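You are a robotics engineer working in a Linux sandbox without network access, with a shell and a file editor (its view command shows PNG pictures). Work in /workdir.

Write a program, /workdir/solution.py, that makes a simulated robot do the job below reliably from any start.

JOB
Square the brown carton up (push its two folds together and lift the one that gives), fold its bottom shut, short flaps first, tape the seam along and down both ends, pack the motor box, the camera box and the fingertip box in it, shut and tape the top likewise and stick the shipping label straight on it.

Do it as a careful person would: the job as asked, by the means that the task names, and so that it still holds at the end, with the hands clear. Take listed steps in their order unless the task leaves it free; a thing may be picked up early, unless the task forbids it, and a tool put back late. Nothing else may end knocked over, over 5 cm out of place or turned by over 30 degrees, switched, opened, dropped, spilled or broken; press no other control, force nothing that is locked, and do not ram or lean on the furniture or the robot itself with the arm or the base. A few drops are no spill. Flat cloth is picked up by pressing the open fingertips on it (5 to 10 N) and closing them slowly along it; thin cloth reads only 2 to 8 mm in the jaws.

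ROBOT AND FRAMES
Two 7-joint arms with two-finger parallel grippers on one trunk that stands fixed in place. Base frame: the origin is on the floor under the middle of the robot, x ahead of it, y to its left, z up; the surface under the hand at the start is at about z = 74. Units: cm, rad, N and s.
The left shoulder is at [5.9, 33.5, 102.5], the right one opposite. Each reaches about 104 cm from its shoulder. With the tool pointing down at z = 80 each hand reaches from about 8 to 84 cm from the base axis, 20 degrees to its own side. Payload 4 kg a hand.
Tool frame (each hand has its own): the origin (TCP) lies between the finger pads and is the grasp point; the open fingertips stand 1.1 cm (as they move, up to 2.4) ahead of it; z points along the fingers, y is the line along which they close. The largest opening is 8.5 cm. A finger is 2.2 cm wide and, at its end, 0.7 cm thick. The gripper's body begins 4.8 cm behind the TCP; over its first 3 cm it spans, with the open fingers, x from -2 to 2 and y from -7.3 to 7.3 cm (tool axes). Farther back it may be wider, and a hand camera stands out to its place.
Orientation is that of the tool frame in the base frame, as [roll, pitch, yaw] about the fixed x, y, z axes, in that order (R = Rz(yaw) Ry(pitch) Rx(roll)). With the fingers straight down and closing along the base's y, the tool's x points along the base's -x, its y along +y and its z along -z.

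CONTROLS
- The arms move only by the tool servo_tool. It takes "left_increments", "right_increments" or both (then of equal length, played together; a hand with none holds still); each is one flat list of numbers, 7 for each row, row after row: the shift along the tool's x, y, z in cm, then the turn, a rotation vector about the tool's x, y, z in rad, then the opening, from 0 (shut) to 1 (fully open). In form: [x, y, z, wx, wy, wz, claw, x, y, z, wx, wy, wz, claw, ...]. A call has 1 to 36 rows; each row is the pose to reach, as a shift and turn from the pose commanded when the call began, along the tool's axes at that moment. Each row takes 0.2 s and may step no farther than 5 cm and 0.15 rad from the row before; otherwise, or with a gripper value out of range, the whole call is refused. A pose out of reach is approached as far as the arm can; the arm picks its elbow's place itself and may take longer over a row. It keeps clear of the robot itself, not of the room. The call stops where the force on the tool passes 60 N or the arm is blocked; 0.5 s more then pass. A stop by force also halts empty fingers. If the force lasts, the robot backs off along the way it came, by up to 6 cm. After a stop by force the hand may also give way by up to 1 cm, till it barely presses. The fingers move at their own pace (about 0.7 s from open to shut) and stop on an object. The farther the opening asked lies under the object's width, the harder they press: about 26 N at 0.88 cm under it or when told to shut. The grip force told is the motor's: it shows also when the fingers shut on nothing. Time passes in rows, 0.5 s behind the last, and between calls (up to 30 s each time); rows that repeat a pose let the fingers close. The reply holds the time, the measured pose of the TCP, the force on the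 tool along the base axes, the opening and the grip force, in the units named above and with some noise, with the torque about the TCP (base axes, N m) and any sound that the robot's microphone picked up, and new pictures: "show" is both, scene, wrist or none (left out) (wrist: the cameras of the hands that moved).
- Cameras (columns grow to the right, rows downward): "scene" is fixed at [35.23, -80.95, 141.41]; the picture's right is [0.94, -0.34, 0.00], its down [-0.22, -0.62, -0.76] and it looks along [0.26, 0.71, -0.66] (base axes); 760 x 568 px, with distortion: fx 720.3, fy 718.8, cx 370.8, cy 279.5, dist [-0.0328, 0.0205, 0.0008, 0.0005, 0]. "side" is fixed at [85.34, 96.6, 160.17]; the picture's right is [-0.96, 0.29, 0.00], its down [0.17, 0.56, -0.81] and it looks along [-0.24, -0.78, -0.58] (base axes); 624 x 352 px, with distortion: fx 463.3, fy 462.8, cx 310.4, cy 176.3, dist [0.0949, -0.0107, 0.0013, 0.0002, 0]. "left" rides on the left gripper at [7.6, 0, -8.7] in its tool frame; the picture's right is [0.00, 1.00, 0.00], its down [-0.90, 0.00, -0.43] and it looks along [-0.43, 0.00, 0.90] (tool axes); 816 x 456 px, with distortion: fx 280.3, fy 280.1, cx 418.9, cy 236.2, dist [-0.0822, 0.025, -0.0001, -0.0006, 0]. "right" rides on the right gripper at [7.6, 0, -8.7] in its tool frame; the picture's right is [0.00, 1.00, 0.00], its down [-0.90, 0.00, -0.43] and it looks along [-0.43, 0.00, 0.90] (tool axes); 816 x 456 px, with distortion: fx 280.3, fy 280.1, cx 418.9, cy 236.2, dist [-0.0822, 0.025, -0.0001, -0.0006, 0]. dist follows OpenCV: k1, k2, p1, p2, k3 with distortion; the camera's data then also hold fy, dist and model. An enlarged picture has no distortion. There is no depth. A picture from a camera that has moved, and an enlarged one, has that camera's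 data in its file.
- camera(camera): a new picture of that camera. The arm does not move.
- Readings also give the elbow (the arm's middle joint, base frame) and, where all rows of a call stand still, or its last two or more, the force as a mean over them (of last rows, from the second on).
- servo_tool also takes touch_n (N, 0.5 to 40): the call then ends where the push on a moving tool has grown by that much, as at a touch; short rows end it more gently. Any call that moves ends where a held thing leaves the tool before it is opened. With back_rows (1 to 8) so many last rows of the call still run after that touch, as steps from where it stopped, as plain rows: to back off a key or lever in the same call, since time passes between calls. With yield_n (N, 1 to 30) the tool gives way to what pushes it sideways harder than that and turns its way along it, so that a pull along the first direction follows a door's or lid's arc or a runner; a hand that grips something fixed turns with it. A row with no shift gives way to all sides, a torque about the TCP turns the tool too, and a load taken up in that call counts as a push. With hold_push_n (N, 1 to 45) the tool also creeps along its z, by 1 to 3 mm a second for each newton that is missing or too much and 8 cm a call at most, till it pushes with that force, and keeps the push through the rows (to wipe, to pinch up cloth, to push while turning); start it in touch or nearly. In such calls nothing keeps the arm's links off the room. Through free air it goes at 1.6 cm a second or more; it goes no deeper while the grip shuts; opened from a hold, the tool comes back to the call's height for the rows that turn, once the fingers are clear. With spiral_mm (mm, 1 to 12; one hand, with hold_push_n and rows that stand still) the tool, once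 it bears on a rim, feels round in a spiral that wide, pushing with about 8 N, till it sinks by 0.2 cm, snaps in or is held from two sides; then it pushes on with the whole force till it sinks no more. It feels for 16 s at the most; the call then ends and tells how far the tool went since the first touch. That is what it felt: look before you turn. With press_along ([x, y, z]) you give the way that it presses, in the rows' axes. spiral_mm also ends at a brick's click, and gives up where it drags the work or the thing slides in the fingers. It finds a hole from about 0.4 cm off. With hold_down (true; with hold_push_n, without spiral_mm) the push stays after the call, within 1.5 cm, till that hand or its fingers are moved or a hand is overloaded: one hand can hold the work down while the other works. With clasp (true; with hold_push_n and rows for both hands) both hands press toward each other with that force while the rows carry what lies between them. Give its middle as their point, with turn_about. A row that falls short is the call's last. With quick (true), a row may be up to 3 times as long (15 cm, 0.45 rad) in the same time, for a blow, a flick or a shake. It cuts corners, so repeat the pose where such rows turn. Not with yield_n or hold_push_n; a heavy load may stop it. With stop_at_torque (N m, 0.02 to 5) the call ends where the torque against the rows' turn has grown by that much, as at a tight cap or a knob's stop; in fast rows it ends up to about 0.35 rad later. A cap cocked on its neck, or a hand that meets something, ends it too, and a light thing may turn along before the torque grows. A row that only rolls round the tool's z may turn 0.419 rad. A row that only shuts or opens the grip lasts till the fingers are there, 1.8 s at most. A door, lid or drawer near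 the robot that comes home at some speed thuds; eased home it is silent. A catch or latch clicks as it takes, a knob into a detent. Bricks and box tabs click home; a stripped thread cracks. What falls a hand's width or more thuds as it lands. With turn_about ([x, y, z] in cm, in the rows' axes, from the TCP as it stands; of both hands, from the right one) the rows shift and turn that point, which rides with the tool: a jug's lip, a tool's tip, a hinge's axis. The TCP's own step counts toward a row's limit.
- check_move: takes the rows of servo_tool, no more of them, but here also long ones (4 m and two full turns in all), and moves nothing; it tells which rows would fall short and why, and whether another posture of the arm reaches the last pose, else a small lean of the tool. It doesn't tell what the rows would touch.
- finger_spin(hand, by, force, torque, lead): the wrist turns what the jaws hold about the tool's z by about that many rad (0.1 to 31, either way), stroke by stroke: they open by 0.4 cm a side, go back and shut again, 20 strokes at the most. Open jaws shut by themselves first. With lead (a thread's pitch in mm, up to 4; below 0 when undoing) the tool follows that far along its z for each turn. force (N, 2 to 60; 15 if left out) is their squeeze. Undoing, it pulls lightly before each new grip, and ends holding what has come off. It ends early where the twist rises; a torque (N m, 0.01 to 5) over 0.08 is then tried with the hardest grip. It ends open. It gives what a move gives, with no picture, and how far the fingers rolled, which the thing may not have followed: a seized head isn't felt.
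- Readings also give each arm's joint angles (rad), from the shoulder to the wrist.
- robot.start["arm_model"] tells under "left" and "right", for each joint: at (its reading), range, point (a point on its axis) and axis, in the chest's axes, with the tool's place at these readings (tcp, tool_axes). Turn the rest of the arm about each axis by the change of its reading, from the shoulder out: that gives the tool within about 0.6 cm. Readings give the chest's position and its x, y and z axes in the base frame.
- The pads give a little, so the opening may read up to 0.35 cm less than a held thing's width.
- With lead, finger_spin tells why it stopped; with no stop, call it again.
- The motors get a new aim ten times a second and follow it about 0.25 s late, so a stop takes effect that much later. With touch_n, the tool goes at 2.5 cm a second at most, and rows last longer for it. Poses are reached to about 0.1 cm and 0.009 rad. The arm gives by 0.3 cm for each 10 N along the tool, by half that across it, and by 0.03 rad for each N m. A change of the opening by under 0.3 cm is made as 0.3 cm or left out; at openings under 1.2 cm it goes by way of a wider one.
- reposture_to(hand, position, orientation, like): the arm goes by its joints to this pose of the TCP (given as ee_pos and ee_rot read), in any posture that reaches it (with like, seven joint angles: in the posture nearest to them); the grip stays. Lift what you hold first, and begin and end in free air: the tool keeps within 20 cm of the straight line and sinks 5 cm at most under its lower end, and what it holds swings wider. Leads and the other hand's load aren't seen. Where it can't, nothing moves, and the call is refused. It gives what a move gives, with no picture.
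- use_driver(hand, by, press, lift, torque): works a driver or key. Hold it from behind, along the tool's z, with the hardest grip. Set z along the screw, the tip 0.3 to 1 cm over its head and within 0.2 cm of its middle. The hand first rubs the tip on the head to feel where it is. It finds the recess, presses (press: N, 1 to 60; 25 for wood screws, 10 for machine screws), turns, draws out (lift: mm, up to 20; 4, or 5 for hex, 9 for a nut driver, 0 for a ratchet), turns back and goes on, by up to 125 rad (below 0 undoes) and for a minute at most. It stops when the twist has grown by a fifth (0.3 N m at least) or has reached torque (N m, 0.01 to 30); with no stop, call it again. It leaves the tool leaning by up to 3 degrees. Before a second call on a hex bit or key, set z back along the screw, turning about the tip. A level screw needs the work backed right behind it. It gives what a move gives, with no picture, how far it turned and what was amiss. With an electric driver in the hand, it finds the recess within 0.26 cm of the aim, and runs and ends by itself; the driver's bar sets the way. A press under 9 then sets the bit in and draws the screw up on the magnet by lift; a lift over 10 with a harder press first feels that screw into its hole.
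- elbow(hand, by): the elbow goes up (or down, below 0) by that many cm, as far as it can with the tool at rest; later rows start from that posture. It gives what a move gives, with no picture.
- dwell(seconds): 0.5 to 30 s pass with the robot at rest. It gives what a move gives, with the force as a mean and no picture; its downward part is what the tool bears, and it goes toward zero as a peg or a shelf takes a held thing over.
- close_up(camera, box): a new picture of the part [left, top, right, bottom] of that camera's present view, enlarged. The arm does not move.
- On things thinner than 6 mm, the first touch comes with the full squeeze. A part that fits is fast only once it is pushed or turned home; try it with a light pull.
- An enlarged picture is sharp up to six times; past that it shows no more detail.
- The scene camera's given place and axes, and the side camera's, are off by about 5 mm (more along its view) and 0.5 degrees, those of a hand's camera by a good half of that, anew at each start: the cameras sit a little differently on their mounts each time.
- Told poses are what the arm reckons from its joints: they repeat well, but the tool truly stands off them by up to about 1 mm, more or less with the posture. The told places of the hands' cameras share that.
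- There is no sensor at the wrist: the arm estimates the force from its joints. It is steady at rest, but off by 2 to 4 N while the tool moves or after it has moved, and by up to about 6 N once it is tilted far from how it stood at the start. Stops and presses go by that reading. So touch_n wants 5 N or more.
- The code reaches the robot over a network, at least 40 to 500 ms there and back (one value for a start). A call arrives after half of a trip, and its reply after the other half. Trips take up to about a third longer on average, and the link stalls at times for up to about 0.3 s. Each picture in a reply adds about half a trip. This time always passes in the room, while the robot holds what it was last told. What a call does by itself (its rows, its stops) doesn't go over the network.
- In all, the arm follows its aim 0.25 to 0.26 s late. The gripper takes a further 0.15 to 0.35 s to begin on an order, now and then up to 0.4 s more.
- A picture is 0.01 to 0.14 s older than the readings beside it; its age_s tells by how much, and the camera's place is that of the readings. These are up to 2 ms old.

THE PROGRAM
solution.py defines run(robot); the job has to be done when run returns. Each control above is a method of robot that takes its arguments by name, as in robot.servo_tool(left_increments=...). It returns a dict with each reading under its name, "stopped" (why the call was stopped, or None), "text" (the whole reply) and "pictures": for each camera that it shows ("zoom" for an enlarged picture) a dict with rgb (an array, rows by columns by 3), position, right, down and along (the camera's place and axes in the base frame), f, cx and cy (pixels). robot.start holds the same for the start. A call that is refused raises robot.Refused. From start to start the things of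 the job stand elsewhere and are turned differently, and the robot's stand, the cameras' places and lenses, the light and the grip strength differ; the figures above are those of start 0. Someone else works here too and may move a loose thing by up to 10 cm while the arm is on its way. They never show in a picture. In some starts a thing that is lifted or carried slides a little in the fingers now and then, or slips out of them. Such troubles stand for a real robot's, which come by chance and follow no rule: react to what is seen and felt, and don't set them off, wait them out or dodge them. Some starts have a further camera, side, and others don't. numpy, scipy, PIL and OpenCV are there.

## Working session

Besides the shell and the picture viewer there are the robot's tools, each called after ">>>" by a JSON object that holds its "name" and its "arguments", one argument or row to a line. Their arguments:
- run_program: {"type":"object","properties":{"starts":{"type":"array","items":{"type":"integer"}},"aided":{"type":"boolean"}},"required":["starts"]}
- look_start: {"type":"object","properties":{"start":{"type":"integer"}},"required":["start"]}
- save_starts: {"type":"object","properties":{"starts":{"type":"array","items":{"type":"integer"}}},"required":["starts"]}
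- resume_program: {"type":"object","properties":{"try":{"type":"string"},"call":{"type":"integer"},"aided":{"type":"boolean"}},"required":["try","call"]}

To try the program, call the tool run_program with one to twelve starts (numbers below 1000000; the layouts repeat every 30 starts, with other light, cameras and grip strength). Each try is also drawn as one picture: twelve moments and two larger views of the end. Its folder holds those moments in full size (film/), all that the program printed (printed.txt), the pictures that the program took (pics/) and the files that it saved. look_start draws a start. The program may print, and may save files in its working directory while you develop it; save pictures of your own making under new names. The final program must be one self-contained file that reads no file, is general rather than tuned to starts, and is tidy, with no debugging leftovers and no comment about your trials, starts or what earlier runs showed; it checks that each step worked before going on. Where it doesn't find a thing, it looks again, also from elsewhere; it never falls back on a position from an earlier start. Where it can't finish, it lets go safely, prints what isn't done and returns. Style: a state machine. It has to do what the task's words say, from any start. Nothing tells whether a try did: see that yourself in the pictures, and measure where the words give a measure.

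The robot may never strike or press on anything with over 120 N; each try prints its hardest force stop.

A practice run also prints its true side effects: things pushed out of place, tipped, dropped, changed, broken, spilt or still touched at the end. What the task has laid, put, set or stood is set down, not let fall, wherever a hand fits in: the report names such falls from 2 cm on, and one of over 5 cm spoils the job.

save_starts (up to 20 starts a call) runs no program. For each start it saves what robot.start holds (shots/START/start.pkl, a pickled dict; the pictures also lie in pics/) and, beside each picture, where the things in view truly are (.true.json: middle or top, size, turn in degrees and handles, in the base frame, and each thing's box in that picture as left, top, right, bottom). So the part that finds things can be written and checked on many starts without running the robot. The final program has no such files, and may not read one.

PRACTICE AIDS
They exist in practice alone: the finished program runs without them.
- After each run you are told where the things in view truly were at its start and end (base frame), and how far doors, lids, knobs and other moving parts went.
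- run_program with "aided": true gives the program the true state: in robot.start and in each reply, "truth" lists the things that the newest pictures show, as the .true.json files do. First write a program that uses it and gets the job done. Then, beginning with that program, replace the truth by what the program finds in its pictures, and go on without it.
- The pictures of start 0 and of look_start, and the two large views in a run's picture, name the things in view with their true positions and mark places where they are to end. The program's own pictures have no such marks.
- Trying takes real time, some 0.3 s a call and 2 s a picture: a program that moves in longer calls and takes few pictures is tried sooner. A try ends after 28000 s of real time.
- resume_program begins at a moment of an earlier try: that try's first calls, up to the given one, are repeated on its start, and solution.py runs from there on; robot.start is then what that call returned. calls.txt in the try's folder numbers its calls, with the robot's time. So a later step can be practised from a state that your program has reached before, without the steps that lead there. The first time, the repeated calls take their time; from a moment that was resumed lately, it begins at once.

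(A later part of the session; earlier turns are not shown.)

```bash
cd /workdir; cat parts/a_base.py parts/b_arm.py
```

```text
"""Erects a flat carton, tapes its bottom, packs three boxes, tapes its top and labels it.

Lengths are in cm, angles in degrees unless they are joint angles, forces in N. The carton's own axes
are u (along the seam, to the robot's left) and v (across the seam, away from the robot).
"""
from collections import Counter, namedtuple
from functools import partial
from itertools import combinations, product

import cv2
import numpy as np
from scipy.optimize import least_squares
from scipy.spatial.transform import Rotation

X, Y, Z = np.eye(3)
HANDS = ("left", "right")
SIDE = {"left": 1, "right": -1}
OTHER = {"left": "right", "right": "left"}
TABLE = 74.0
STROKE = 8.5

# The carton: half sizes to the creases, and the length of a flap.
HALF_U, HALF_V, HALF_WALL, FLAP, BOARD = 11.2, 9.25, 5.05, 9.2, 0.4
SHORT_HINGE, SHUT_TOP, LONG_HALF, SHORT_HALF, FLAT = 4.6, 5.25, 10.3, 8.6, 3.0
BOXES = {"motor box": (8.0, 4.5, 4.0), "camera box": (6.5, 5.0, 3.5), "fingertip box": (9.0, 4.0, 3.0)}
BOX_COLOUR = {"motor box": "blue", "camera box": "red", "fingertip box": "orange"}
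LABEL_LENGTH, LABEL_WIDTH, FEEDER_TOP = 11.4, 9.1, 81.5
# The tape gun's own axes: x from the handle to the roller, y towards the roll, z up as it lies.
GUN_LEVEL = 76.9
ROLL, ROLLER = (3.65, 1.0), np.array([14.15, -5.05, 0.0])


class Trouble(Exception):
    """A step did not work out."""


# ---------------------------------------------------------------------------------------------- geometry

Pose = namedtuple("Pose", "p R opening")
Block = namedtuple("Block", "centre R half")


def sin(degrees):
    return np.sin(np.radians(degrees))


def cos(degrees):
    return np.cos(np.radians(degrees))


def unit(vector):
    return np.asarray(vector, float) / np.linalg.norm(vector)


def rot(axis, degrees):
    return Rotation.from_rotvec(unit(axis) * np.radians(degrees)).as_matrix()


def yawed(degrees):
    c, s = cos(degrees), sin(degrees)
    return np.array([[c, -s, 0], [s, c, 0], [0, 0, 1.0]])


def wrap(degrees, period=360):
    return (degrees + period / 2) % period - period / 2


def turn_between(first, second):
    return Rotation.from_matrix(second @ first.T).as_rotvec()


def aimed(fingers, camera):
    """The orientation with the fingers along one direction and the camera towards the other."""
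    z = unit(fingers)
    x = unit(camera - z * (camera @ z))
    return np.stack([x, np.cross(z, x), z], 1)


def leaning(out, degrees, camera=1):
    """A hand that leans from upright towards `out`, with its camera on that side (1) or opposite (-1)."""
    return aimed(-Z * cos(degrees) - out * sin(degrees), (out * cos(degrees) - Z * sin(degrees)) * camera)


def finger_reach(opening):
    """How far the fingertips stand ahead of the TCP."""
    return np.interp(opening, [0, 0.25, 0.5, 0.75, 1], [2.4, 2.35, 2.15, 1.75, 1.1])


def tips_at(point, R, opening=0.0, short=0.0):
    """The pose that puts the fingertips, or a place `short` behind them, at a point."""
    return Pose(point - R[:, 2] * (finger_reach(opening) - short), R, opening)


def shifted(pose, by):
    return pose._replace(p=pose.p + by)


def opened(pose, opening):
    return pose._replace(opening=opening)


def steps_between(first, second, cm, rad):
    return max(1, int(np.ceil(max(np.linalg.norm(second.p - first.p) / cm,
                                  np.linalg.norm(turn_between(first.R, second.R)) / rad) - 1e-6)))


def between(first, second, count):
    """`count` even steps that lead from one pose to the next."""
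    turn = turn_between(first.R, second.R)
    return [Pose(first.p + (second.p - first.p) * k, Rotation.from_rotvec(turn * k).as_matrix() @ first.R,
                 second.opening) for k in np.arange(1, count + 1) / count]


def densified(path, cm=5.0, rad=0.25):
    return path[:1] + [pose for a, b in zip(path, path[1:]) for pose in between(a, b, steps_between(a, b, cm, rad))]


def block(centre, R, size):
    return Block(np.asarray(centre, float), R, np.asarray(size, float) / 2)


CORNER_SIGNS = np.array(list(product((-1, 1), repeat=3)))


def corners(solid):
    return solid.centre + (CORNER_SIGNS * solid.half) @ solid.R.T


def gap_to_blocks(balls, blocks):
    """The least gap between balls (..., n, 4: centre and radius) and blocks."""
    gap = np.full(balls.shape[:-2], 99.0)
    for solid in blocks:
        out = np.abs((balls[..., :3] - solid.centre) @ solid.R) - solid.half
        distance = np.linalg.norm(np.maximum(out, 0), axis=-1) + np.minimum(out.max(-1), 0)
        gap = np.minimum(gap, (distance - balls[..., 3]).min(-1))
    return gap


def gap_to_balls(balls, others):
    a, b = balls[..., :3], others[..., :3]
    squares = (a ** 2).sum(-1)[..., :, None] + (b ** 2).sum(-1)[..., None, :] - 2 * a @ np.swapaxes(b, -1, -2)
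    return ((np.sqrt(np.maximum(squares, 0)) - others[..., None, :, 3]).min(-1) - balls[..., 3]).min(-1)




# -------------------------------------------------------------------------------------------------- arms

# Balls that cover a hand, in tool axes: x, y when shut, y when open, z when shut, z when open, radius.
FINGER_BALLS = [(x, s * 0.45, s * 4.7, z, z - 1.3, 0.6) for s in (1, -1) for z in (1.85, 0.7, -0.5) for x in (0.55, -0.55)]
HAND_BALLS = np.array(
    FINGER_BALLS
    + [(0, s * shut, s * wide, z, z_wide, r) for s in (1, -1) for shut, wide, z, z_wide, r in (
        (1.3, 5.6, -2.3, -3.0, 1.3), (3.1, 6.1, -4.2, -4.4, 1.4), (4.9, 5.9, -6.2, -6.2, 1.5), (4.6, 5.4, -8.3, -8.3, 1.7),
        (1.6, 1.6, -6.9, -6.9, 2.2))]
    + [(x, y, y, z, z, r) for x, y, z, r in (
        (0, 0, -11.5, 3.9), (0, 0, -15, 3.9), (0, 0, -19, 3.9), (0, 0, -23, 4.1), (0, 0, -27, 4.6), (0, 0, -31, 5.2),
        (-4.1, 1, -9.2, 1.6), (-4.1, -1, -9.2, 1.6), (-4.1, 1, -10.8, 1.6), (-4.1, -1, -10.8, 1.6),
        (8.05, 0, -9.65, 2.1), (5, 0, -11, 1.5), (5.6, 2.7, -14.9, 2.3), (5.6, 0, -14.9, 2.3), (5.6, -2.7, -14.9, 2.3))])
FINGERS = len(FINGER_BALLS)
WRIST = 31.0
NO_LOAD = np.zeros((0, 4))
SWIVELS = np.arange(-80, 81, 20)

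Plan = namedtuple("Plan", "cost index path postures balls")


def hand_balls(p, R, opening, load=NO_LOAD):
    """The balls of hands at poses given as arrays, followed by those of what they hold."""
    x, y_shut, y_open, z_shut, z_open, radius = HAND_BALLS.T
    opening = np.asarray(opening, float)[..., None]
    drawn_in = (finger_reach(0) - finger_reach(opening)) / (finger_reach(0) - finger_reach(1))
    local = np.stack(np.broadcast_arrays(x, y_shut + (y_open - y_shut) * opening, z_shut + (z_open - z_shut) * drawn_in, radius), -1)
    local = np.concatenate([local, np.broadcast_to(load, local.shape[:-2] + load.shape)], -2)
    centres = local[..., :3] @ np.swapaxes(R, -1, -2) + p[..., None, :]
    return np.concatenate([centres, np.broadcast_to(local[..., 3:], centres.shape[:-1] + (1,))], -1)


def crowding(gap, wanted):
    """The cost of a gap that is smaller than wanted; it grows steeply towards contact."""
    return np.maximum(wanted - gap, 0) * 2.0 / wanted + np.maximum(0.8 - gap, 0) * 8


class Arm:
    """Kinematics of one arm, for many postures at a time."""

    def __init__(self, model, chest, chest_axes):
        self.zero, (self.low, self.high) = np.array(model["at"]), np.array(model["range"]).T
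        self.points = np.array(model["point"]) @ chest_axes + chest
        self.axes = np.array([unit(axis) for axis in model["axis"]]) @ chest_axes
        self.tcp = np.array(model["tcp"]) @ chest_axes + chest
        self.tool = Rotation.from_matrix((np.array(model["tool_axes"]) @ chest_axes).T).as_matrix()
        self.cross = [np.cross(np.eye(3), axis) for axis in self.axes]
        self.shoulder = self.points[1]
        _, (self.upright,), (points,), (axes,) = self.forward(np.zeros((1, 7)))
        self.signs, self.lengths = np.sign(axes[:, 1] + axes[:, 2]), np.diff(points[[1, 3, 5], 2])
        self.column = np.array([[*(self.shoulder - Z * drop), 6.5] for drop in (0, 8, 16, 24)])

    def forward(self, q):
        R, shift, points, axes = np.broadcast_to(np.eye(3), (len(q), 3, 3)), 0, [], []
        for point, axis, K, angle in zip(self.points, self.axes, self.cross, (q - self.zero).T[:, :, None, None]):
            points.append(R @ point + shift)
            axes.append(R @ axis)
            R = R @ (np.eye(3) + np.sin(angle) * K + (1 - np.cos(angle)) * (K @ K))
            shift = points[-1] - R @ point
        return R @ self.tcp + shift, R @ self.tool, np.stack(points, 1), np.stack(axes, 1)

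    def solve(self, p, R, q, rounds):
        """Leads postures to poses by least joint motion, away from the limits; also tells which arrive."""
        for done in range(rounds + 1):
            tcp, tool, points, axes = self.forward(q)
            error = np.c_[(p - tcp) / 30, Rotation.from_matrix(R @ tool.transpose(0, 2, 1)).as_rotvec()]
            size = np.linalg.norm(error, axis=1, keepdims=True)
            if done == rounds:
                return q, size[:, 0] < 0.008
            J = np.concatenate([np.cross(axes, tcp[:, None] - points) / 30, axes], 2)
            inverse = J @ np.linalg.inv(J.transpose(0, 2, 1) @ J + 1e-3 * np.eye(6))
            pull = -0.08 * ((2 * q - self.low - self.high) / (self.high - self.low)) ** 5
            wanted = error * np.minimum(1, 0.4 / np.maximum(size, 1e-9)) - np.einsum("nij,ni->nj", J, pull)
            q = np.clip(q + pull + np.einsum("nij,nj->ni", inverse, wanted), self.low, self.high)

    def guesses(self, p, R):
        """Rough postures (poses, 4 * swivels, 7) for poses, with the elbow swung by each of SWIVELS from straight up."""
        upper, lower = self.lengths
        span = (p - R[:, :, 2] * WRIST - self.shoulder)[:, None]
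        length = np.linalg.norm(span, axis=-1, keepdims=True)
        along = span / length
        aside = np.cross(along, Z) / np.maximum(np.linalg.norm(along[..., :2], axis=-1, keepdims=True), 1e-6)
        out = np.cross(aside, along) * cos(SWIVELS)[:, None] + aside * sin(SWIVELS)[:, None]
        rise = np.arccos(np.clip((upper ** 2 + length ** 2 - lower ** 2) / (2 * upper * length), -1, 1))
        bend = np.arccos(np.clip((length ** 2 - upper ** 2 - lower ** 2) / (2 * upper * lower), -1, 1))

        def link(angle):
            x, z = along * np.sin(angle) - out * np.cos(angle), along * np.cos(angle) + out * np.sin(angle)
            return np.stack([x, np.cross(z, x), z], -1)

        def both_ways(M):
            angles = np.stack([np.arctan2(M[..., 1, 2], M[..., 0, 2]), np.arccos(np.clip(M[..., 2, 2], -1, 1)),
                               np.arctan2(M[..., 2, 1], -M[..., 2, 0])], -1)
            return angles, wrap(angles * [1, -1, 1] + [np.pi, 0, np.pi], 2 * np.pi)

        wrists = both_ways(np.swapaxes(link(rise - bend), -1, -2) @ (R @ self.upright.T)[:, None])
        return np.concatenate([np.concatenate([shoulder, bend + 0 * out[..., :1], wrist], -1)
                               for shoulder in both_ways(link(rise)) for wrist in wrists], 1) * self.signs

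    def follow(self, p, R, chosen, present):
        """The different ways to follow the chosen ones of some paths: each way's path number and its postures."""
        q = self.guesses(p[chosen, 0], R[chosen, 0])
        index, q = np.repeat(chosen, q.shape[1]), q.reshape(-1, 7)
        keep = ((q > self.low) & (q < self.high)).all(1) & (np.abs(q[:, 0]) < 1.9) & (q[:, 1] > -0.8)
        index, q = np.r_[index[keep], chosen], np.vstack([q[keep], self.solve(p[chosen, 0], R[chosen, 0], np.tile(present, (len(chosen), 1)), 12)[0]])
        q, arrived = self.solve(p[index, 0], R[index, 0], q, 4)
        index, postures = index[arrived], q[arrived][:, None]
        for step in range(1, p.shape[1]):
            if len(index):
                q, arrived = self.solve(p[index, step], R[index, step], postures[:, -1], 4)
                index, postures = index[arrived], np.concatenate([postures, q[:, None]], 1)[arrived]
        return index, postures

    def balls(self, q, opening, load=NO_LOAD):
        """The balls of the hand, its load, the forearm and the upper arm."""
        tcp, tool, points, _ = self.forward(q.reshape(-1, 7))
        shares = np.linspace(0.2, 1, 5)[:, None]
        wrist, elbow, shoulder = (points[:, joint, None] for joint in (5, 3, 1))
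        links = np.concatenate([wrist + (elbow - wrist) * shares, elbow + (shoulder - elbow) * shares], 1)
        balls = np.concatenate([hand_balls(tcp, tool, np.broadcast_to(opening, q.shape[:-1]).ravel(), load),
                                np.concatenate([links, np.full(links.shape[:2] + (1,), 5.4)], 2)], 1)
        return balls.reshape(q.shape[:-1] + balls.shape[1:])

    def strain(self, q):
        """The cost of postures near a joint limit, with a straight wrist, or with the elbow low."""
        margin = np.minimum(q - self.low, self.high - q).min(-1)
        return (np.maximum(0.35 - margin, 0) * 8 + np.maximum(0.1 - margin, 0) * 40
                + np.maximum(0.3 - np.abs(q[..., 5]), 0) * 4 + np.maximum(q[..., 1] - 1.5, 0) * 3)


class Rig:
    """Moves the two arms: plans postures for paths, travels between them and plays the paths."""

    def __init__(self, robot):
        self.robot, self.reading, self.sounds = robot, robot.start, []
        chest = np.array(self.reading["chest position"], float), np.array(self.reading["chest axes"], float)
        self.arms = {hand: Arm(robot.start["arm_model"][hand], *chest) for hand in HANDS}
        self.aim = {hand: self.pose(hand) for hand in HANDS}
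        self.load = dict.fromkeys(HANDS, NO_LOAD)

    def note(self, reply):
        if "left_ee_pos" in reply:
            self.reading = reply
        self.sounds += [line for line in reply.get("text", "").split("\n") if line.startswith("heard")]
        return reply

    def width(self, hand):
        return self.reading[hand + "_gripper_width"]

    def force(self, hand):
        return np.array(self.reading[hand + "_force"], float)

    def posture(self, hand):
        return np.array(self.reading[hand + "_joint angles"], float)

    def pose(self, hand):
        return Pose(np.array(self.reading[hand + "_ee_pos"], float), Rotation.from_euler("xyz", self.reading[hand + "_ee_rot"]).as_matrix(),
                    float(np.clip(self.width(hand) / STROKE, 0, 1)))

    def balls(self, hand, load=NO_LOAD):
        return self.arms[hand].balls(self.posture(hand), self.pose(hand).opening, load)

    def resync(self, hand):
        self.aim[hand] = opened(self.pose(hand), self.aim[hand].opening)

    def move(self, paths, cm=4.0, rad=0.14, rest=0, **options):
        """Plays paths of equally many poses, {hand: poses}, together. Returns why it ended early, or None."""
        rows = {hand: [self.aim[hand]] for hand in paths}
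        for poses in zip(*paths.values()):
            count = max(steps_between(rows[hand][-1], pose, cm, rad) for hand, pose in zip(paths, poses))
            for hand, pose in zip(paths, poses):
                rows[hand] += between(rows[hand][-1], pose, count)
        rows = {hand: poses[1:] + poses[-1:] * rest for hand, poses in rows.items()}
        for first in range(0, len(next(iter(rows.values()))), 36):
            part = {hand: poses[first:first + 36] for hand, poses in rows.items()}
            increments = {hand + "_increments": self.increments(self.aim[hand], poses) for hand, poses in part.items()}
            stopped = self.note(self.robot.servo_tool(**increments, **options))["stopped"]
            for hand, poses in part.items():
                self.aim[hand], pose = poses[-1], self.pose(hand)
                give = 0.6 + 0.1 * np.linalg.norm(self.force(hand))
                if not stopped and steps_between(pose, poses[-1], give, 0.06 + give / 15) > 1:
                    stopped = f"the {hand} hand fell short"
            if stopped:
                for hand in HANDS:
                    self.resync(hand)
                return stopped
        return None

    @staticmethod
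    def increments(start, poses):
        return [float(value) for pose in poses for value in (
            *(pose.p - start.p) @ start.R, *turn_between(start.R, pose.R) @ start.R, np.clip(pose.opening, 0, 1))]

    def play(self, paths, **options):
        """Like move, for paths that must be played to their end."""
        stopped = self.move(paths, **options)
        if stopped:
            raise Trouble(stopped)

    def release(self, paths, **options):
        """Like play, for hands that let go of something, which is reported as a stop."""
        for _ in range(2):
            stopped = self.move(paths, **options)
            if not stopped or "left the tool" not in stopped:
                break
        if stopped:
            raise Trouble(stopped)

    def wait(self, seconds):
        self.note(self.robot.dwell(seconds=seconds))

    def grip(self, hand, opening):
        self.move({hand: [opened(self.aim[hand], opening)]}, rest=2)
        return self.width(hand)

    # Planning

    def room(self, hand, balls, blocks):
        """The gap between an arm and the blocks, the table, and the two columns."""
        gap = np.minimum(gap_to_blocks(balls, blocks), (balls[..., FINGERS:, 2] - balls[..., FINGERS:, 3]).min(-1) - TABLE + 0.8)
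        gap = np.minimum(gap, gap_to_balls(balls[..., FINGERS:, :], self.arms[OTHER[hand]].column) - 1.5)
        return np.minimum(gap, gap_to_balls(balls[..., FINGERS:-10, :], self.arms[hand].column) - 1.5)

    def rate(self, hand, options, blocks, load=NO_LOAD, beside=None, tried=24):
        """Plans for options (cost, path) with equally many poses: one for each posture that can follow, best first.

        beside holds balls that the other arm takes up meanwhile.
        """
        arm = self.arms[hand]
        dense = [path[:1] + [pose for a, b in zip(path, path[1:]) for pose in between(a, b, 3)] for _, path in options]
        p, R, opening = (np.array([[pose[field] for pose in path] for path in dense], float) for field in range(3))
        costs = np.array([cost for cost, _ in options], float)
        reach = np.linalg.norm(p - R[..., 2] * WRIST - arm.shoulder, axis=-1)
        rough = (costs + crowding(gap_to_blocks(hand_balls(p, R, opening), blocks).min(1), 3)
                 + np.maximum(reach.max(1) - 70, 0) + np.maximum(27 - reach.min(1), 0))
        if beside is not None:
            rough += crowding(gap_to_balls(hand_balls(p[:, -1], R[:, -1], opening[:, -1]), beside), 3)
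        index, postures = arm.follow(p, R, np.argsort(rough)[:tried], self.posture(hand))
        if not len(index):
            return []
        balls = arm.balls(postures, opening[index], load)
        gap = self.room(hand, balls, blocks).min(1)
        if beside is not None:
            gap = np.minimum(gap, np.min([gap_to_balls(balls[:, step], beside) for step in range(0, balls.shape[1], 3)], 0) - 0.3)
        total = costs[index] + crowding(gap, 3) + arm.strain(postures).max(1) + 0.06 * np.abs(postures[:, 0] - self.posture(hand)).sum(1)
        return [Plan(total[k], index[k], options[index[k]][1], postures[k], balls[k]) for k in np.argsort(total) if gap[k] > 0]

    def plan(self, hand, options, blocks, **more):
        plans = self.rate(hand, options, blocks, **more)
        if not plans:
            raise Trouble(f"the {hand} arm has no way to do it")
        return plans[0]

    @staticmethod
    def pair(plans):
        """The best two plans, one for each hand, that keep the arms apart when they are played together."""
        least, best = np.inf, None
        for right in varied(plans["right"]):
            lefts = [left for left in plans["left"][:150] if left.cost + right.cost < least]
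            if lefts:
                gaps = gap_to_balls(np.array([left.balls[::-2] for left in lefts]), right.balls[::-2]).min(1)
                costs = [left.cost for left in lefts] + crowding(gaps - 1, 4) + np.where(gaps > 0.3, 0, np.inf)
                if costs.min() + right.cost < least:
                    least, best = costs.min() + right.cost, {"left": lefts[costs.argmin()]._replace(cost=costs.min()), "right": right}
        if best is None:
            raise Trouble("the two arms have no way to do it")
        return best

    def plan_both(self, options, blocks, **more):
        return self.pair({hand: self.rate(hand, options[hand], blocks, self.load[hand], **more) for hand in HANDS})

    # Travelling

    def route(self, hand, goal, blocks):
        """Postures that lead by straight joint motions to a goal posture, well clear of everything; or None."""
        arm, start, other = self.arms[hand], self.posture(hand), self.balls(OTHER[hand], self.load[OTHER[hand]])

        def gaps(postures):
            balls = arm.balls(postures, self.pose(hand).opening, self.load[hand])
            return np.minimum(self.room(hand, balls, blocks), gap_to_balls(balls[..., FINGERS::2, :], other[FINGERS::2]) - 1.5)

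        least = min(2.0, gaps(np.array([start, goal])).min() - 0.3)
        shares = np.linspace(0, 1, 12)[:, None]
        random = np.random.default_rng(0)
        ends = arm.forward(np.array([start, goal]))
        for spread, count in ((0, 1), (0.1, 40), (0.3, 100), (0.6, 200)):
            vias = start + (goal - start) * np.array([[1 / 3], [2 / 3]]) + np.zeros((count, 1, 1))
            if spread:
                vias = start + (goal - start) * np.sort(random.uniform(-0.1, 1.1, (count, 2, 1)), 1)
                vias += random.normal(size=(count, 1, 7)) * spread + random.normal(size=(count, 2, 7)) * spread / 3
                for k, height in enumerate((6, 12, 20)):
                    vias[k] = arm.solve(ends[0] + Z * height, ends[1], np.array([start, goal]), 8)[0]
            stops = np.concatenate([np.tile(start, (count, 1, 1)), np.clip(vias, arm.low + 0.1, arm.high - 0.1), np.tile(goal, (count, 1, 1))], 1)
            legs = np.diff(stops, axis=1)
            gap = gaps(stops[:, :3, None] + legs[:, :, None] * shares).reshape(count, -1)
            cost = np.abs(legs).max(2).sum(1) + 2 * np.maximum(4 - gap, 0).mean(1) + 1000 * (gap.min(1) < least)
            if cost.min() < 1000:
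                return list(stops[cost.argmin()]) if spread else [start, goal]
        return None

    def swing(self, hand, start, goal, depth=0):
        """One straight joint motion, in pieces where the tool would bow too far for a single call."""
        tcp, tool, _, _ = self.arms[hand].forward(np.linspace(start, goal, 9))
        bow = np.linalg.norm(tcp - np.linspace(tcp[0], tcp[-1], 9), axis=1).max()
        if depth >= 3 or (bow < 16 and tcp[:, 2].min() > min(tcp[0, 2], tcp[-1, 2]) - 3.5):
            try:
                stopped = self.note(self.robot.reposture_to(hand=hand, position=tcp[-1].tolist(), like=goal.tolist(),
                                                            orientation=Rotation.from_matrix(tool[-1]).as_euler("xyz").tolist()))["stopped"]
                self.resync(hand)
                if stopped:
                    raise Trouble(stopped)
                return
            except self.robot.Refused as refusal:
                if depth >= 3:
                    raise Trouble(str(refusal))
        self.swing(hand, start, (start + goal) / 2, depth + 1)
        self.swing(hand, (start + goal) / 2, goal, depth + 1)

    def travel(self, hand, plan, blocks):
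        """Brings a hand to the start of its plan; False if the way is barred."""
        stops = self.route(hand, plan.postures[0], blocks)
        for start, goal in zip(stops or [], (stops or [])[1:]):
            if np.abs(goal - start).max() > 0.02:
                self.swing(hand, start, goal)
        return stops is not None

    def park(self, hand, blocks):
        """Takes an arm out of the other's way, to its own side."""
        options = [(0, [Pose(np.array([x, SIDE[hand] * 46.0, 112]), aimed(-Z, yawed(turn) @ X), self.aim[hand].opening)])
                   for x in (36, 42) for turn in range(0, 360, 90)]
        if not self.travel(hand, self.plan(hand, options, blocks, load=self.load[hand]), blocks):
            raise Trouble(f"the {hand} arm cannot get out of the way")

    def begin(self, plans, blocks, settle=True):
        """Brings the hands to the starts of their plans, {hand: plan}; an arm that is in the way yields."""
        def hindered(hand):
            needed = plans[hand].balls[:1] if len(plans) > 1 else plans[hand].balls
            return gap_to_balls(needed, self.balls(OTHER[hand], self.load[OTHER[hand]])).min() < 4

        waiting = sorted(plans, key=hindered)
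        for hand in waiting:
            yields = hand == waiting[0]
            if yields and hindered(hand) or not self.travel(hand, plans[hand], blocks):
                if yields:
                    self.park(OTHER[hand], blocks)
                if not self.travel(hand, plans[hand], blocks):
                    raise Trouble(f"the {hand} arm finds no way there")
        if settle:
            self.play({hand: plan.path[:1] for hand, plan in plans.items()})


def varied(plans, each=4, most=12):
    """The best plans, with only a few postures for each option."""
    counts, kept = {}, []
    for plan in plans:
        counts[plan.index] = counts.get(plan.index, 0) + 1
        if counts[plan.index] <= each:
            kept.append(plan)
    return kept[:most]


def cost_of(*planners):
    """The summed cost of the plans that some functions make, each as a dict; endless if one finds no way."""
    try:
        return sum(plan.cost for planner in planners for plan in planner().values())
    except Trouble:
        return np.inf


def best_place(places, rough, cost_at, tries, good):
    """The least cost of some places and its row. They are tried by their rough costs, till one is good enough."""
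    rough, spurned, best = np.array(rough), np.zeros(len(places)), (np.inf, None)
    for _ in range(tries):
        row = (rough + spurned).argmin()
        if rough[row] + good / 2 > best[0]:
            break
        cost = cost_at(places[row])
        best = min(best, (rough[row] + cost, row), key=lambda pair: pair[0])
        if cost < good:
            break
        spurned += 2 * np.exp(-(((places - places[row]) / [4, 5, 8, 3][:places.shape[1]]) ** 2).sum(1))
        spurned[row] = np.inf
    return best
```

```bash
cd /workdir; cat parts/d_things.py; cat parts/e_paths.py | head -120
```

```text
# ------------------------------------------------------------------------------------------------ things

class Carton(namedtuple("Carton", "x y yaw roll skew left right near far sealed")):
    """The carton on the bench. It rolls about u: 0 lying with its bottom to the robot, 90 bottom up, 270 top up.

    skew is the angle between its walls. left and right (the short flaps), near and far are the angles, from straight
    to shut at 90, of the flaps at the end being worked on: the bottom, or the top once the bottom is sealed.
    """

    @property
    def u(self):
        return yawed(self.yaw)[:, 1]

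    @property
    def v(self):
        return yawed(self.yaw)[:, 0]

    @property
    def centre(self):
        return np.array([self.x, self.y, self.boards()[0][:4, 2].mean()])

    def at(self, u=0.0, v=0.0, up=0.0):
        return self.centre + self.u * u + self.v * v + Z * up

    def folded(self, short, long):
        return self._replace(left=short, right=short, near=long, far=long)

    def moved_to(self, place):
        return self._replace(x=place[0], y=place[1], yaw=place[2])

    def boards(self):
        """Centres, axes and half sizes of the four walls and eight flaps."""
        rise = sin(self.skew)
        half_u, half_v, slant = HALF_U - 0.2 * (1 - rise), HALF_V - 0.15 * (1 - rise), Z * rise - Y * cos(self.skew)
        across = Y * rise + Z * cos(self.skew)
        middles = np.array([-slant * half_v, slant * half_v, Y * half_u, -Y * half_u])
        along, outward = np.array([Y, Y, slant, slant]), np.array([-Z, Z, across, -across])
        worked = np.array([*(self.near, self.far)[::-1 if self.sealed else 1], self.left, self.right])
        centres, axes = [middles], [np.stack([np.tile(X, (4, 1)), along, outward], 2)]
        halves = [[(HALF_WALL, half + BOARD / 2 * rise, BOARD / 2) for half in (half_u, half_u, half_v, half_v)]]
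        for end, angles in ((-X, np.full(4, 90) if self.sealed else worked), (X, worked if self.sealed else np.zeros(4))):
            c, s = cos(angles)[:, None], sin(angles)[:, None]
            flap = end * c - outward * s
            centres.append(middles + end * np.array([[HALF_WALL], [HALF_WALL], [SHORT_HINGE], [SHORT_HINGE]]) + flap * FLAP / 2)
            axes.append(np.stack([flap, along, outward * c + end * s], 2))
            halves.append([(FLAP / 2, half, BOARD / 2) for half in (LONG_HALF, LONG_HALF, SHORT_HALF, SHORT_HALF)])
        R = yawed(self.yaw) @ rot(Y, self.roll)
        centres, axes, halves = np.vstack(centres) @ R.T, R @ np.vstack(axes), np.vstack(halves)
        lowest = (centres[:, 2] - (np.abs(axes[:, 2]) * halves).sum(1)).min()
        return centres + [self.x, self.y, TABLE - lowest], axes, halves

    def blocks(self):
        return [Block(*board) for board in zip(*self.boards())]

    def solids(self):
        centres, axes, halves = self.boards()
        return centres[:, None] + (CORNER_SIGNS * halves[:, None]) @ axes.transpose(0, 2, 1)

    def bounds(self):
        """One block round all of it."""
        points = self.solids().reshape(-1, 3) @ yawed(self.yaw)
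        return block(yawed(self.yaw) @ (points.min(0) + points.max(0)) / 2, yawed(self.yaw), np.ptp(points, axis=0))

    def shape(self):
        return [("brown orange", self.solids())]

    def gaps(self, places, blocks):
        """The least gap to the blocks, and the x nearest to the robot, were it to stand at places (n, 3)."""
        centres, axes, halves = self.moved_to((0, 0, 0)).boards()
        mesh = np.array(list(product((-1, 0, 1), np.linspace(-1, 1, 8), (0,))))
        points = (centres[:, None] + (mesh * halves[:, None]) @ axes.transpose(0, 2, 1)).reshape(-1, 3)
        points = np.array([points @ yawed(yaw).T + [x, y, 0] for x, y, yaw in places])
        return gap_to_blocks(np.concatenate([points, np.full(points.shape[:2] + (1,), 0.4)], 2), blocks), points[..., 0].min(1)


def frame_of(place, level):
    return np.array([place.x, place.y, level]), yawed(place.yaw)


def box_shape(name):
    colours = BOX_COLOUR[name].replace("orange", "orange brown") + " white grey"
    return [(colours, [CORNER_SIGNS * np.array(BOXES[name]) / 2])]


GUN_SHAPE = [("red", [prism(rectangle(12.8, 2.0, -8.8, -1.75), -1.5, 1.5)]),
             ("orange brown", [prism(disc(5.4, *ROLL), -2.4, 2.4)]),
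             ("red", [prism(disc(3.65, *ROLL), 2.4, 2.4)])]
LABEL_SHAPE = [("white grey", [prism(rectangle(LABEL_LENGTH, LABEL_WIDTH), 0, 0)])]

# For each thing on the bench: the height of its own origin, its shape, and the blocks (centre, size) that cover it.
Kind = namedtuple("Kind", "level shape blocks")
KINDS = {name: Kind(TABLE + size[2] / 2, box_shape(name), [((0, 0, 0), size)]) for name, size in BOXES.items()}
KINDS["gun"] = Kind(GUN_LEVEL, GUN_SHAPE, [((*ROLL, 0), (10.4, 10.4, 5.8)), ((-8.8, -1.75, 0), (12.8, 2, 3)), ((12, -3, 0), (7, 6.5, 5.4))])
KINDS["label"] = Kind(FEEDER_TOP, LABEL_SHAPE, [((0, 0, 0), (LABEL_LENGTH, LABEL_WIDTH, 0.1))])
KINDS["feeder"] = Kind(FEEDER_TOP, None, [((2.9, 0, -3.75), (11.4, 11.8, 7.5))])
KINDS["tape roll"] = Kind(TABLE + 1.25, None, [((0, 0, 0), (10.6, 7, 2.5)), ((0, 0, 0), (7, 10.6, 2.5))])


def blocks_of(name, place):
    origin, R = frame_of(place, KINDS[name].level)
    return [block(origin + R @ np.array(centre), R, size) for centre, size in KINDS[name].blocks]


def spot(name, views, hiding=(), raised=0.0):
    """Searches the bench for a box, the gun or the label, raised above its usual level; None if it is not seen."""
    if name == "gun":
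        level, yaws = GUN_LEVEL + 2, range(0, 360, 10)
        patches = [("red", 0.5, disc(3.4, *ROLL)), ("orange brown", 0.6, disc(5.4, *ROLL)), ("red", 0.4, rectangle(12, 2, -8.8, -1.75)),
                   ("red white", -0.3, disc(8, *ROLL))]
    elif name == "label":
        level, yaws = FEEDER_TOP, range(-85, 90, 5)
        patches = [("white", 2.6, rectangle(LABEL_LENGTH, LABEL_WIDTH)), ("white", -2.6, rectangle(LABEL_LENGTH + 5, LABEL_WIDTH + 5))]
    else:
        (length, width, height), colour = BOXES[name], BOX_COLOUR[name]
        level, yaws = TABLE + height, range(0, 180, 10)
        patches = [(colour, 2, rectangle(length, width)), (colour + " white", 1, rectangle(length, width)),
                   ("white", 1, rectangle(length, 0.35 * width)), (colour + " white", -2.5, rectangle(length + 3, width + 3)),
                   (colour, -1, rectangle(length, 0.35 * width))]
    score, place = search(views, level + raised, patches, yaws, hiding)
    return place if score > 0.5 else None


def find(name, views, hiding=(), raised=0.0):
    """Like spot, with the thing's outline then fitted to the pictures."""
    kind, place = KINDS[name], spot(name, views, hiding, raised)
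    if place is None:
        return None
    match = Match(views, lambda at: placed(kind.shape, *frame_of(at, kind.level + raised)), hiding)
    place = match.fit(place, {"x": 0.8, "y": 0.8, "yaw": 6}, 4)
    return place if match.agreement(place) > 0.58 else None


def find_tape_roll(views):
    score, place = search(views, TABLE + 2, [("blue", 2.4, disc(5.6)), ("blue", -1.4, disc(3.4)), ("blue white", -1, disc(8))], [0])
    return place if score > 0.3 else None


def find_flat_carton(views, hiding):
    size = 2 * (HALF_WALL + FLAP), 2 * (HALF_U + HALF_V)
    _, place = search(views, TABLE + 1, [("brown", 1, rectangle(*size))], range(-80, 90, 10), hiding)
    match = Match(views, Carton.shape, hiding)
    carton = match.fit(Carton(*place, 0, FLAT, 0, 0, 0, 0, False), {"x": 1, "y": 1, "yaw": 4})
    return carton if match.agreement(carton) > 0.85 else None


def find_bench(views):
    """The bench's front edge, and the blocks that stand for the leaflet and for everything round the bench."""
    patches = [("white", 1, rectangle(4, 42, 2)), ("table", 0.5, rectangle(3, 50, -1.5)), ("white", -1, rectangle(3, 50, -1.5)),
               ("table", 0.25, rectangle(4, 5, 2, 23.5)), ("table", 0.25, rectangle(4, 5, 2, -23.5))]
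    score, leaflet = search(views, TABLE, patches, range(-21, 22, 3))
    covered = from_above(views, "table", TABLE)[np.abs(GRID_Y - leaflet.y) < 55].mean(0)
    rise = (covered[4:] - covered[:-4])[GRID_X[4:] < leaflet.x - 30]
    if score < 0.6 or rise.max(initial=0) < 0.15:
        return None
    return bench_of(GRID_X[4 + np.argmax(rise > rise.max() / 2)], leaflet)


Bench = namedtuple("Bench", "front blocks")
MAST = block((-4.5, 0, 125), np.eye(3), (7, 7, 110))


def bench_of(front, leaflet):
    """The leaflet and the wall are kept clear of, and so is what stands behind the leaflet's foot or beside the bench."""
    foot, R = frame_of(leaflet, TABLE)
    low = [((foot[0] + 36, 0), (60, 300)), ((front + 40, foot[1] + 114), (80, 80)), ((front + 40, foot[1] - 92), (80, 80))]
    return Bench(front, [block(foot + R @ [5.4, 0, 13.1], R @ rot(Y, 20), (1.2, 42, 28.4)),
                         block((foot[0] + 52, 0, 120), np.eye(3), (60, 300, 120)), MAST,
                         *(block((*centre, TABLE + 6), np.eye(3), (*size, 13)) for centre, size in low)])


def tape_contrasts(views, carton, end=Z):
    """How much warmer the seam's line is than the board beside it: down the right wall, along an end, down the left wall."""
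    line = [(-11.45, -2.7), (-11.45, -1.3), *((u, 0.05) for u in (-9, -6, -3, 0, 3, 6, 9)), (11.45, -1.3), (11.45, -2.7)]
    across, contrasts = np.arange(-7, 7.1, 0.25), []
    for u, out in line:
        point = carton.at(u) + end * (SHUT_TOP + out)
        normal = end if out > 0 else carton.u * np.sign(u)
        seen = [view.sample(view.colour("warmth"), point + np.cross(carton.u, end) * across[:, None])
                for view in views if unit(view.position - point) @ normal > 0.15]
        found = [np.median(row[np.abs(across) < 1.6]) - np.median(row[np.abs(across) > 4]) for row in seen if np.isfinite(row).all()]
        contrasts.append(max(found, key=abs, default=np.nan))
    return np.array(contrasts)


def as_tape_tells(views, carton):
    """The half-taped carton has the same outline on whichever side it lies, so the tape on its walls has to tell."""
    def contrast(guess):
        legs = tape_contrasts(views, guess, yawed(guess.yaw) @ rot(Y, guess.roll) @ -X)[[0, 1, -2, -1]]
        return np.nan_to_num(legs).mean()

    rolled = [carton._replace(roll=roll) for roll in (90, 0, -90)]
    best = max((guess.moved_to((*(guess.centre + carton.bounds().centre - guess.bounds().centre)[:2], guess.yaw)) for guess in rolled), key=contrast)
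    return best if contrast(best) > contrast(carton) + 0.15 else carton


def tape_shows(views, carton):
    """Whether the tape shows on both ends and all along the seam; None if the pictures do not tell."""
    contrasts = tape_contrasts(views, carton)
    if (contrasts < 0.17).any():
        return False
    return True if np.isfinite(contrasts[[0, -1]]).all() and np.isnan(contrasts).sum() < 4 else None


def label_on(views, carton):
    """The label's place on the shut carton's top; None if it is not there."""
    top, R = carton.at(up=SHUT_TOP), yawed(carton.yaw)
    match = Match(views, lambda at: placed(LABEL_SHAPE, *frame_of(at, top[2])))
    label = match.fit(Place(*carton.at(v=3.6)[:2], carton.yaw + 90), {"x": 1.5, "y": 1.5, "yaw": 10})
    inside = np.abs((frame_of(label, 0)[0] - top) @ R)[:2] < [HALF_V - LABEL_WIDTH / 2 + 0.5, HALF_U - LABEL_LENGTH / 2]
    return label if inside.all() and match.agreement(label) > 0.8 else None


# ------------------------------------------------------------------------------------------------- paths

CAMERA = np.array([7.6, 0, -8.7])
Grip = namedtuple("Grip", "along high lean")
GUN_GRIP = Grip(-5.8, 0.5, 45.0)
GUN_BALLS = np.array([(ROLL[0] + 2.7 * cos(a), ROLL[1] + 2.7 * sin(a), 0, 2.9) for a in range(0, 360, 60)]
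                     + [(*ROLLER[:2], z, 1.4) for z in (-1.4, 1.4)] + [(11, -2.5, 0, 2.6)] + [(x, -1.75, 0, 1.6) for x in (-14, -11)])
# The roller's way, for a shut carton, stretch by stretch: along u, above the top, and the gun's slope.
TAPE_WAY = {"near": [(-18, 5, 80), (-14, -7.5, 86)], "start": [(-11.5, -7.5, 86)], "foot": [(-11.5, -4.5, 84)],
            "up": [(-11.5, -1, 82), (-11.5, 0, 80), (-11.1, 0.5, 78), (-10.2, 0.75, 75)],
            "first third": [(-3, 0.7, 62)], "second third": [(3.5, 0.6, 52)], "last third": [(10, 0.5, 42)],
            "over": [(11.6, 0.8, 42), (12.6, 0.7, 42), (12.7, -0.2, 42), (11.6, -1, 42)], "down": [(11.6, -4.5, 42)],
            "cut": [(11.6, -6.2, 42), (11.6, -6.2, 52)], "away": [(14.5, -6.2, 50), (14, 6, 55)]}
# How the left hand holds the carton meanwhile: ahead of the gun, beside it, and behind it.
TAPE_HOLDS = {"ahead": dict(spots=[(7, 0)], turns=[0], leans=[35, 45, 55], cameras=[-1, 1], opening=1.0, depth=1.3),
              "beside": dict(spots=[(5, 7.2), (0, 7.2), (-4, 7.2)], turns=[15, 30, 50], leans=[50, 63], cameras=[-1], opening=0.0, depth=1.1),
              "behind": dict(spots=[(-7, 0), (-3, 0), (-5, 2.5), (-1, 3.5)], turns=[0, 20, 40], leans=[30, 18, 45], cameras=[-1, 1], opening=1.0, depth=1.4)}
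# Where each box goes: along u, and the choices along v.
SLOTS = {"motor box": (3.3, (4.0,)), "camera box": (3.3, (-4.3,)), "fingertip box": (-3.3, (-2.0, 0.0, 2.0))}
CARTON_FLOOR = 0.8


def above(pose, height):
    return shifted(pose, Z * height)


def edge_at(point, R, towards, opening=0.0, short=0.0):
    """Like tips_at, for that edge of the fingertips which faces a direction."""
    return shifted(tips_at(point, R, opening, short), -R[:, 0] * 1.1 * np.sign(R[:, 0] @ towards))


def sights(target, azimuth, elevation, distance, rolls=(0, 90, 180, 270)):
    """Options for a hand whose camera looks at a point from about that direction."""
    options = []
    for aside, higher, roll in product((-25, 0, 25), (-10, 0, 12), rolls):
        out, up = yawed(azimuth + aside) @ X, elevation + higher
        back = out * cos(up) + Z * sin(up)
        R = aimed(-back, Z * cos(up) - out * sin(up)) @ rot(Z, roll) @ rot(Y, 12)
        options.append((abs(aside) / 40 + abs(higher) / 25, [Pose(target + back * distance - R @ CAMERA, R, 0.5)]))
    return options


def resting_on(point, R, opening=0.0):
    """The pose that puts the lowest edge of the fingertips at the level of a point, above it."""
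    return above(tips_at(point, R, opening), 1.1 * abs(R[2, 0]) + 0.7 * abs(R[2, 1]))


def on_bench(point, height):
    return np.array([point[0], point[1], TABLE + height])


def drag_options(hand, shoulder, start, goal):
    """A fingertip presses on the flat carton and goes along with it."""
    options = []
    for (u, v), lean, roll in product(((13, 0), (13, -7), (8, -7)), (5, 22, 40), (0, 90, 180, 270)):
        points = [on_bench(carton.at(SIDE[hand] * u, v), 0.55) for carton in (start, goal)]
        R = leaning(unit((shoulder - points[0]) * [1, 1, 0]), lean) @ rot(Z, roll)
        first, last = (resting_on(point, yawed(turn) @ R) for point, turn in zip(points, (0, goal.yaw - start.yaw)))
        options.append((lean / 30 + (13 - u - v) / 12, [above(first, 12), above(first, 1.5), first, last, above(last, 12)]))
    return options


def opening_options(hand, carton, shift):
    """The left fingertip stops the left fold while the right one pushes the right fold in and lifts it.

    Both hands go `shift` to the right with the open carton.
    """
    stages = [(2, 0), (3, 1.4), (6, 1.4), (15, 1.3), (30, 0.7), (45, 0.5), (60, 0.5), (75, 0.5), (92, 0.5), (70, 0.3), (50, 0.3), (32, -0.3), (24, -1.2)]
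    u, options = carton.u, []
    slides = [-u * shift * share for share in (0, 0, 0, 0, 0, 0.3, 0.7, 1, 1, 1, 1, 1, 1)]

    def left_fold(skew, press, v, camera, tilt):
        lean = np.interp(skew, [15, 60], [6, 30 if camera > 0 else 45])
        R = rot(u, np.interp(skew, [15, 45], [0, -tilt])) @ leaning(u, lean, camera)
        return edge_at(on_bench(carton.at(20.1 - press, v), 0.2 + 2.2 * (sin(lean) - sin(6)) + 0.7 * abs(R[2, 1])), R, -u)

    def right_fold(skew, press, v):
        hinge, push = on_bench(carton.at(-1.9, v), 0.65), 0.45 * skew
        point = hinge + u * (press * cos(push) - 18.2 * cos(skew)) + Z * (18.2 * sin(skew) - 0.6 * press * sin(push))
        return edge_at(point, leaning(u, np.interp(skew, [2, 90], [6, 35]), -1), u, short=1.0)

    for v, camera, tilt in product((0, -2, 2, -3.6, 3.6), *(((1, -1), (0, 22)) if hand == "left" else ((-1,), (0,)))):
        if hand == "left":
            outside, path = left_fold(0, -1.5, v, camera, 0), [left_fold(*stage, v, camera, tilt) for stage in stages]
        else:
            outside, path = edge_at(on_bench(carton.at(-21.6, v), 0.3), leaning(u, 6, -1), u), [right_fold(*stage, v) for stage in stages]
        path = [shifted(pose, slide) for pose, slide in zip(path, slides)]
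        options.append((abs(v) / 4 + tilt / 40, [above(outside, 14), above(outside, 1.8), outside, *path, above(path[-1], 14)]))
    return options


def behind_right_wall(carton, skew, v, lean, camera):
    """The right fingertip hooked behind the upper edge of the lying carton's right wall, with the walls at that angle."""
    def up_the_wall(angle):
        return Z * sin(angle) - carton.u * cos(angle)

    edge = on_bench(carton.at(HALF_V * cos(carton.skew) - HALF_U, v), 0.25) + up_the_wall(skew) * 18.5 + up_the_wall(skew - 90) * BOARD / 2
    return edge_at(edge - up_the_wall(max(skew, 90 - lean)) * 2.6, leaning(carton.u, -lean, camera), carton.u)


def overbend_options(hand, carton):
    """The left fingertip pins the lowest bottom flap while the right one folds the walls far past square."""
    options = []
    if hand == "right":
        for v, lean, camera in product((0, -2.5), (20, 10), (-1, 1)):
            path = [behind_right_wall(carton, skew, v, lean, camera) for skew in (*np.linspace(carton.skew, 131, 7), 141, 110, 78)]
            clear = shifted(path[0], -carton.u * 2.6)
            options.append((abs(v) / 4 + (20 - lean) / 10, [above(clear, 10), clear, clear, *path, *[above(path[-1], 10)] * 2]))
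        return options
    for u, turn, (lean, camera) in product((-2, 2), (20, 0, 35, -15), ((44, 1), (51, 1), (62, -1))):
        out = yawed(-turn) @ -carton.v
        pin = edge_at(on_bench(carton.at(9.1 * cos(carton.skew) + u, -12.5), BOARD - 0.95), leaning(out, lean, camera), -Z)
        ready, away = shifted(pin, out * 2.5 + Z * 2.8), shifted(pin, out * 7 + Z * 14)
        options.append((abs(turn - 20) / 40 + (u + 2) / 8 + (lean - 44) / 16, [away, ready, *[pin] * 11, ready, away]))
    return options


def carry_stages(start, goal):
```

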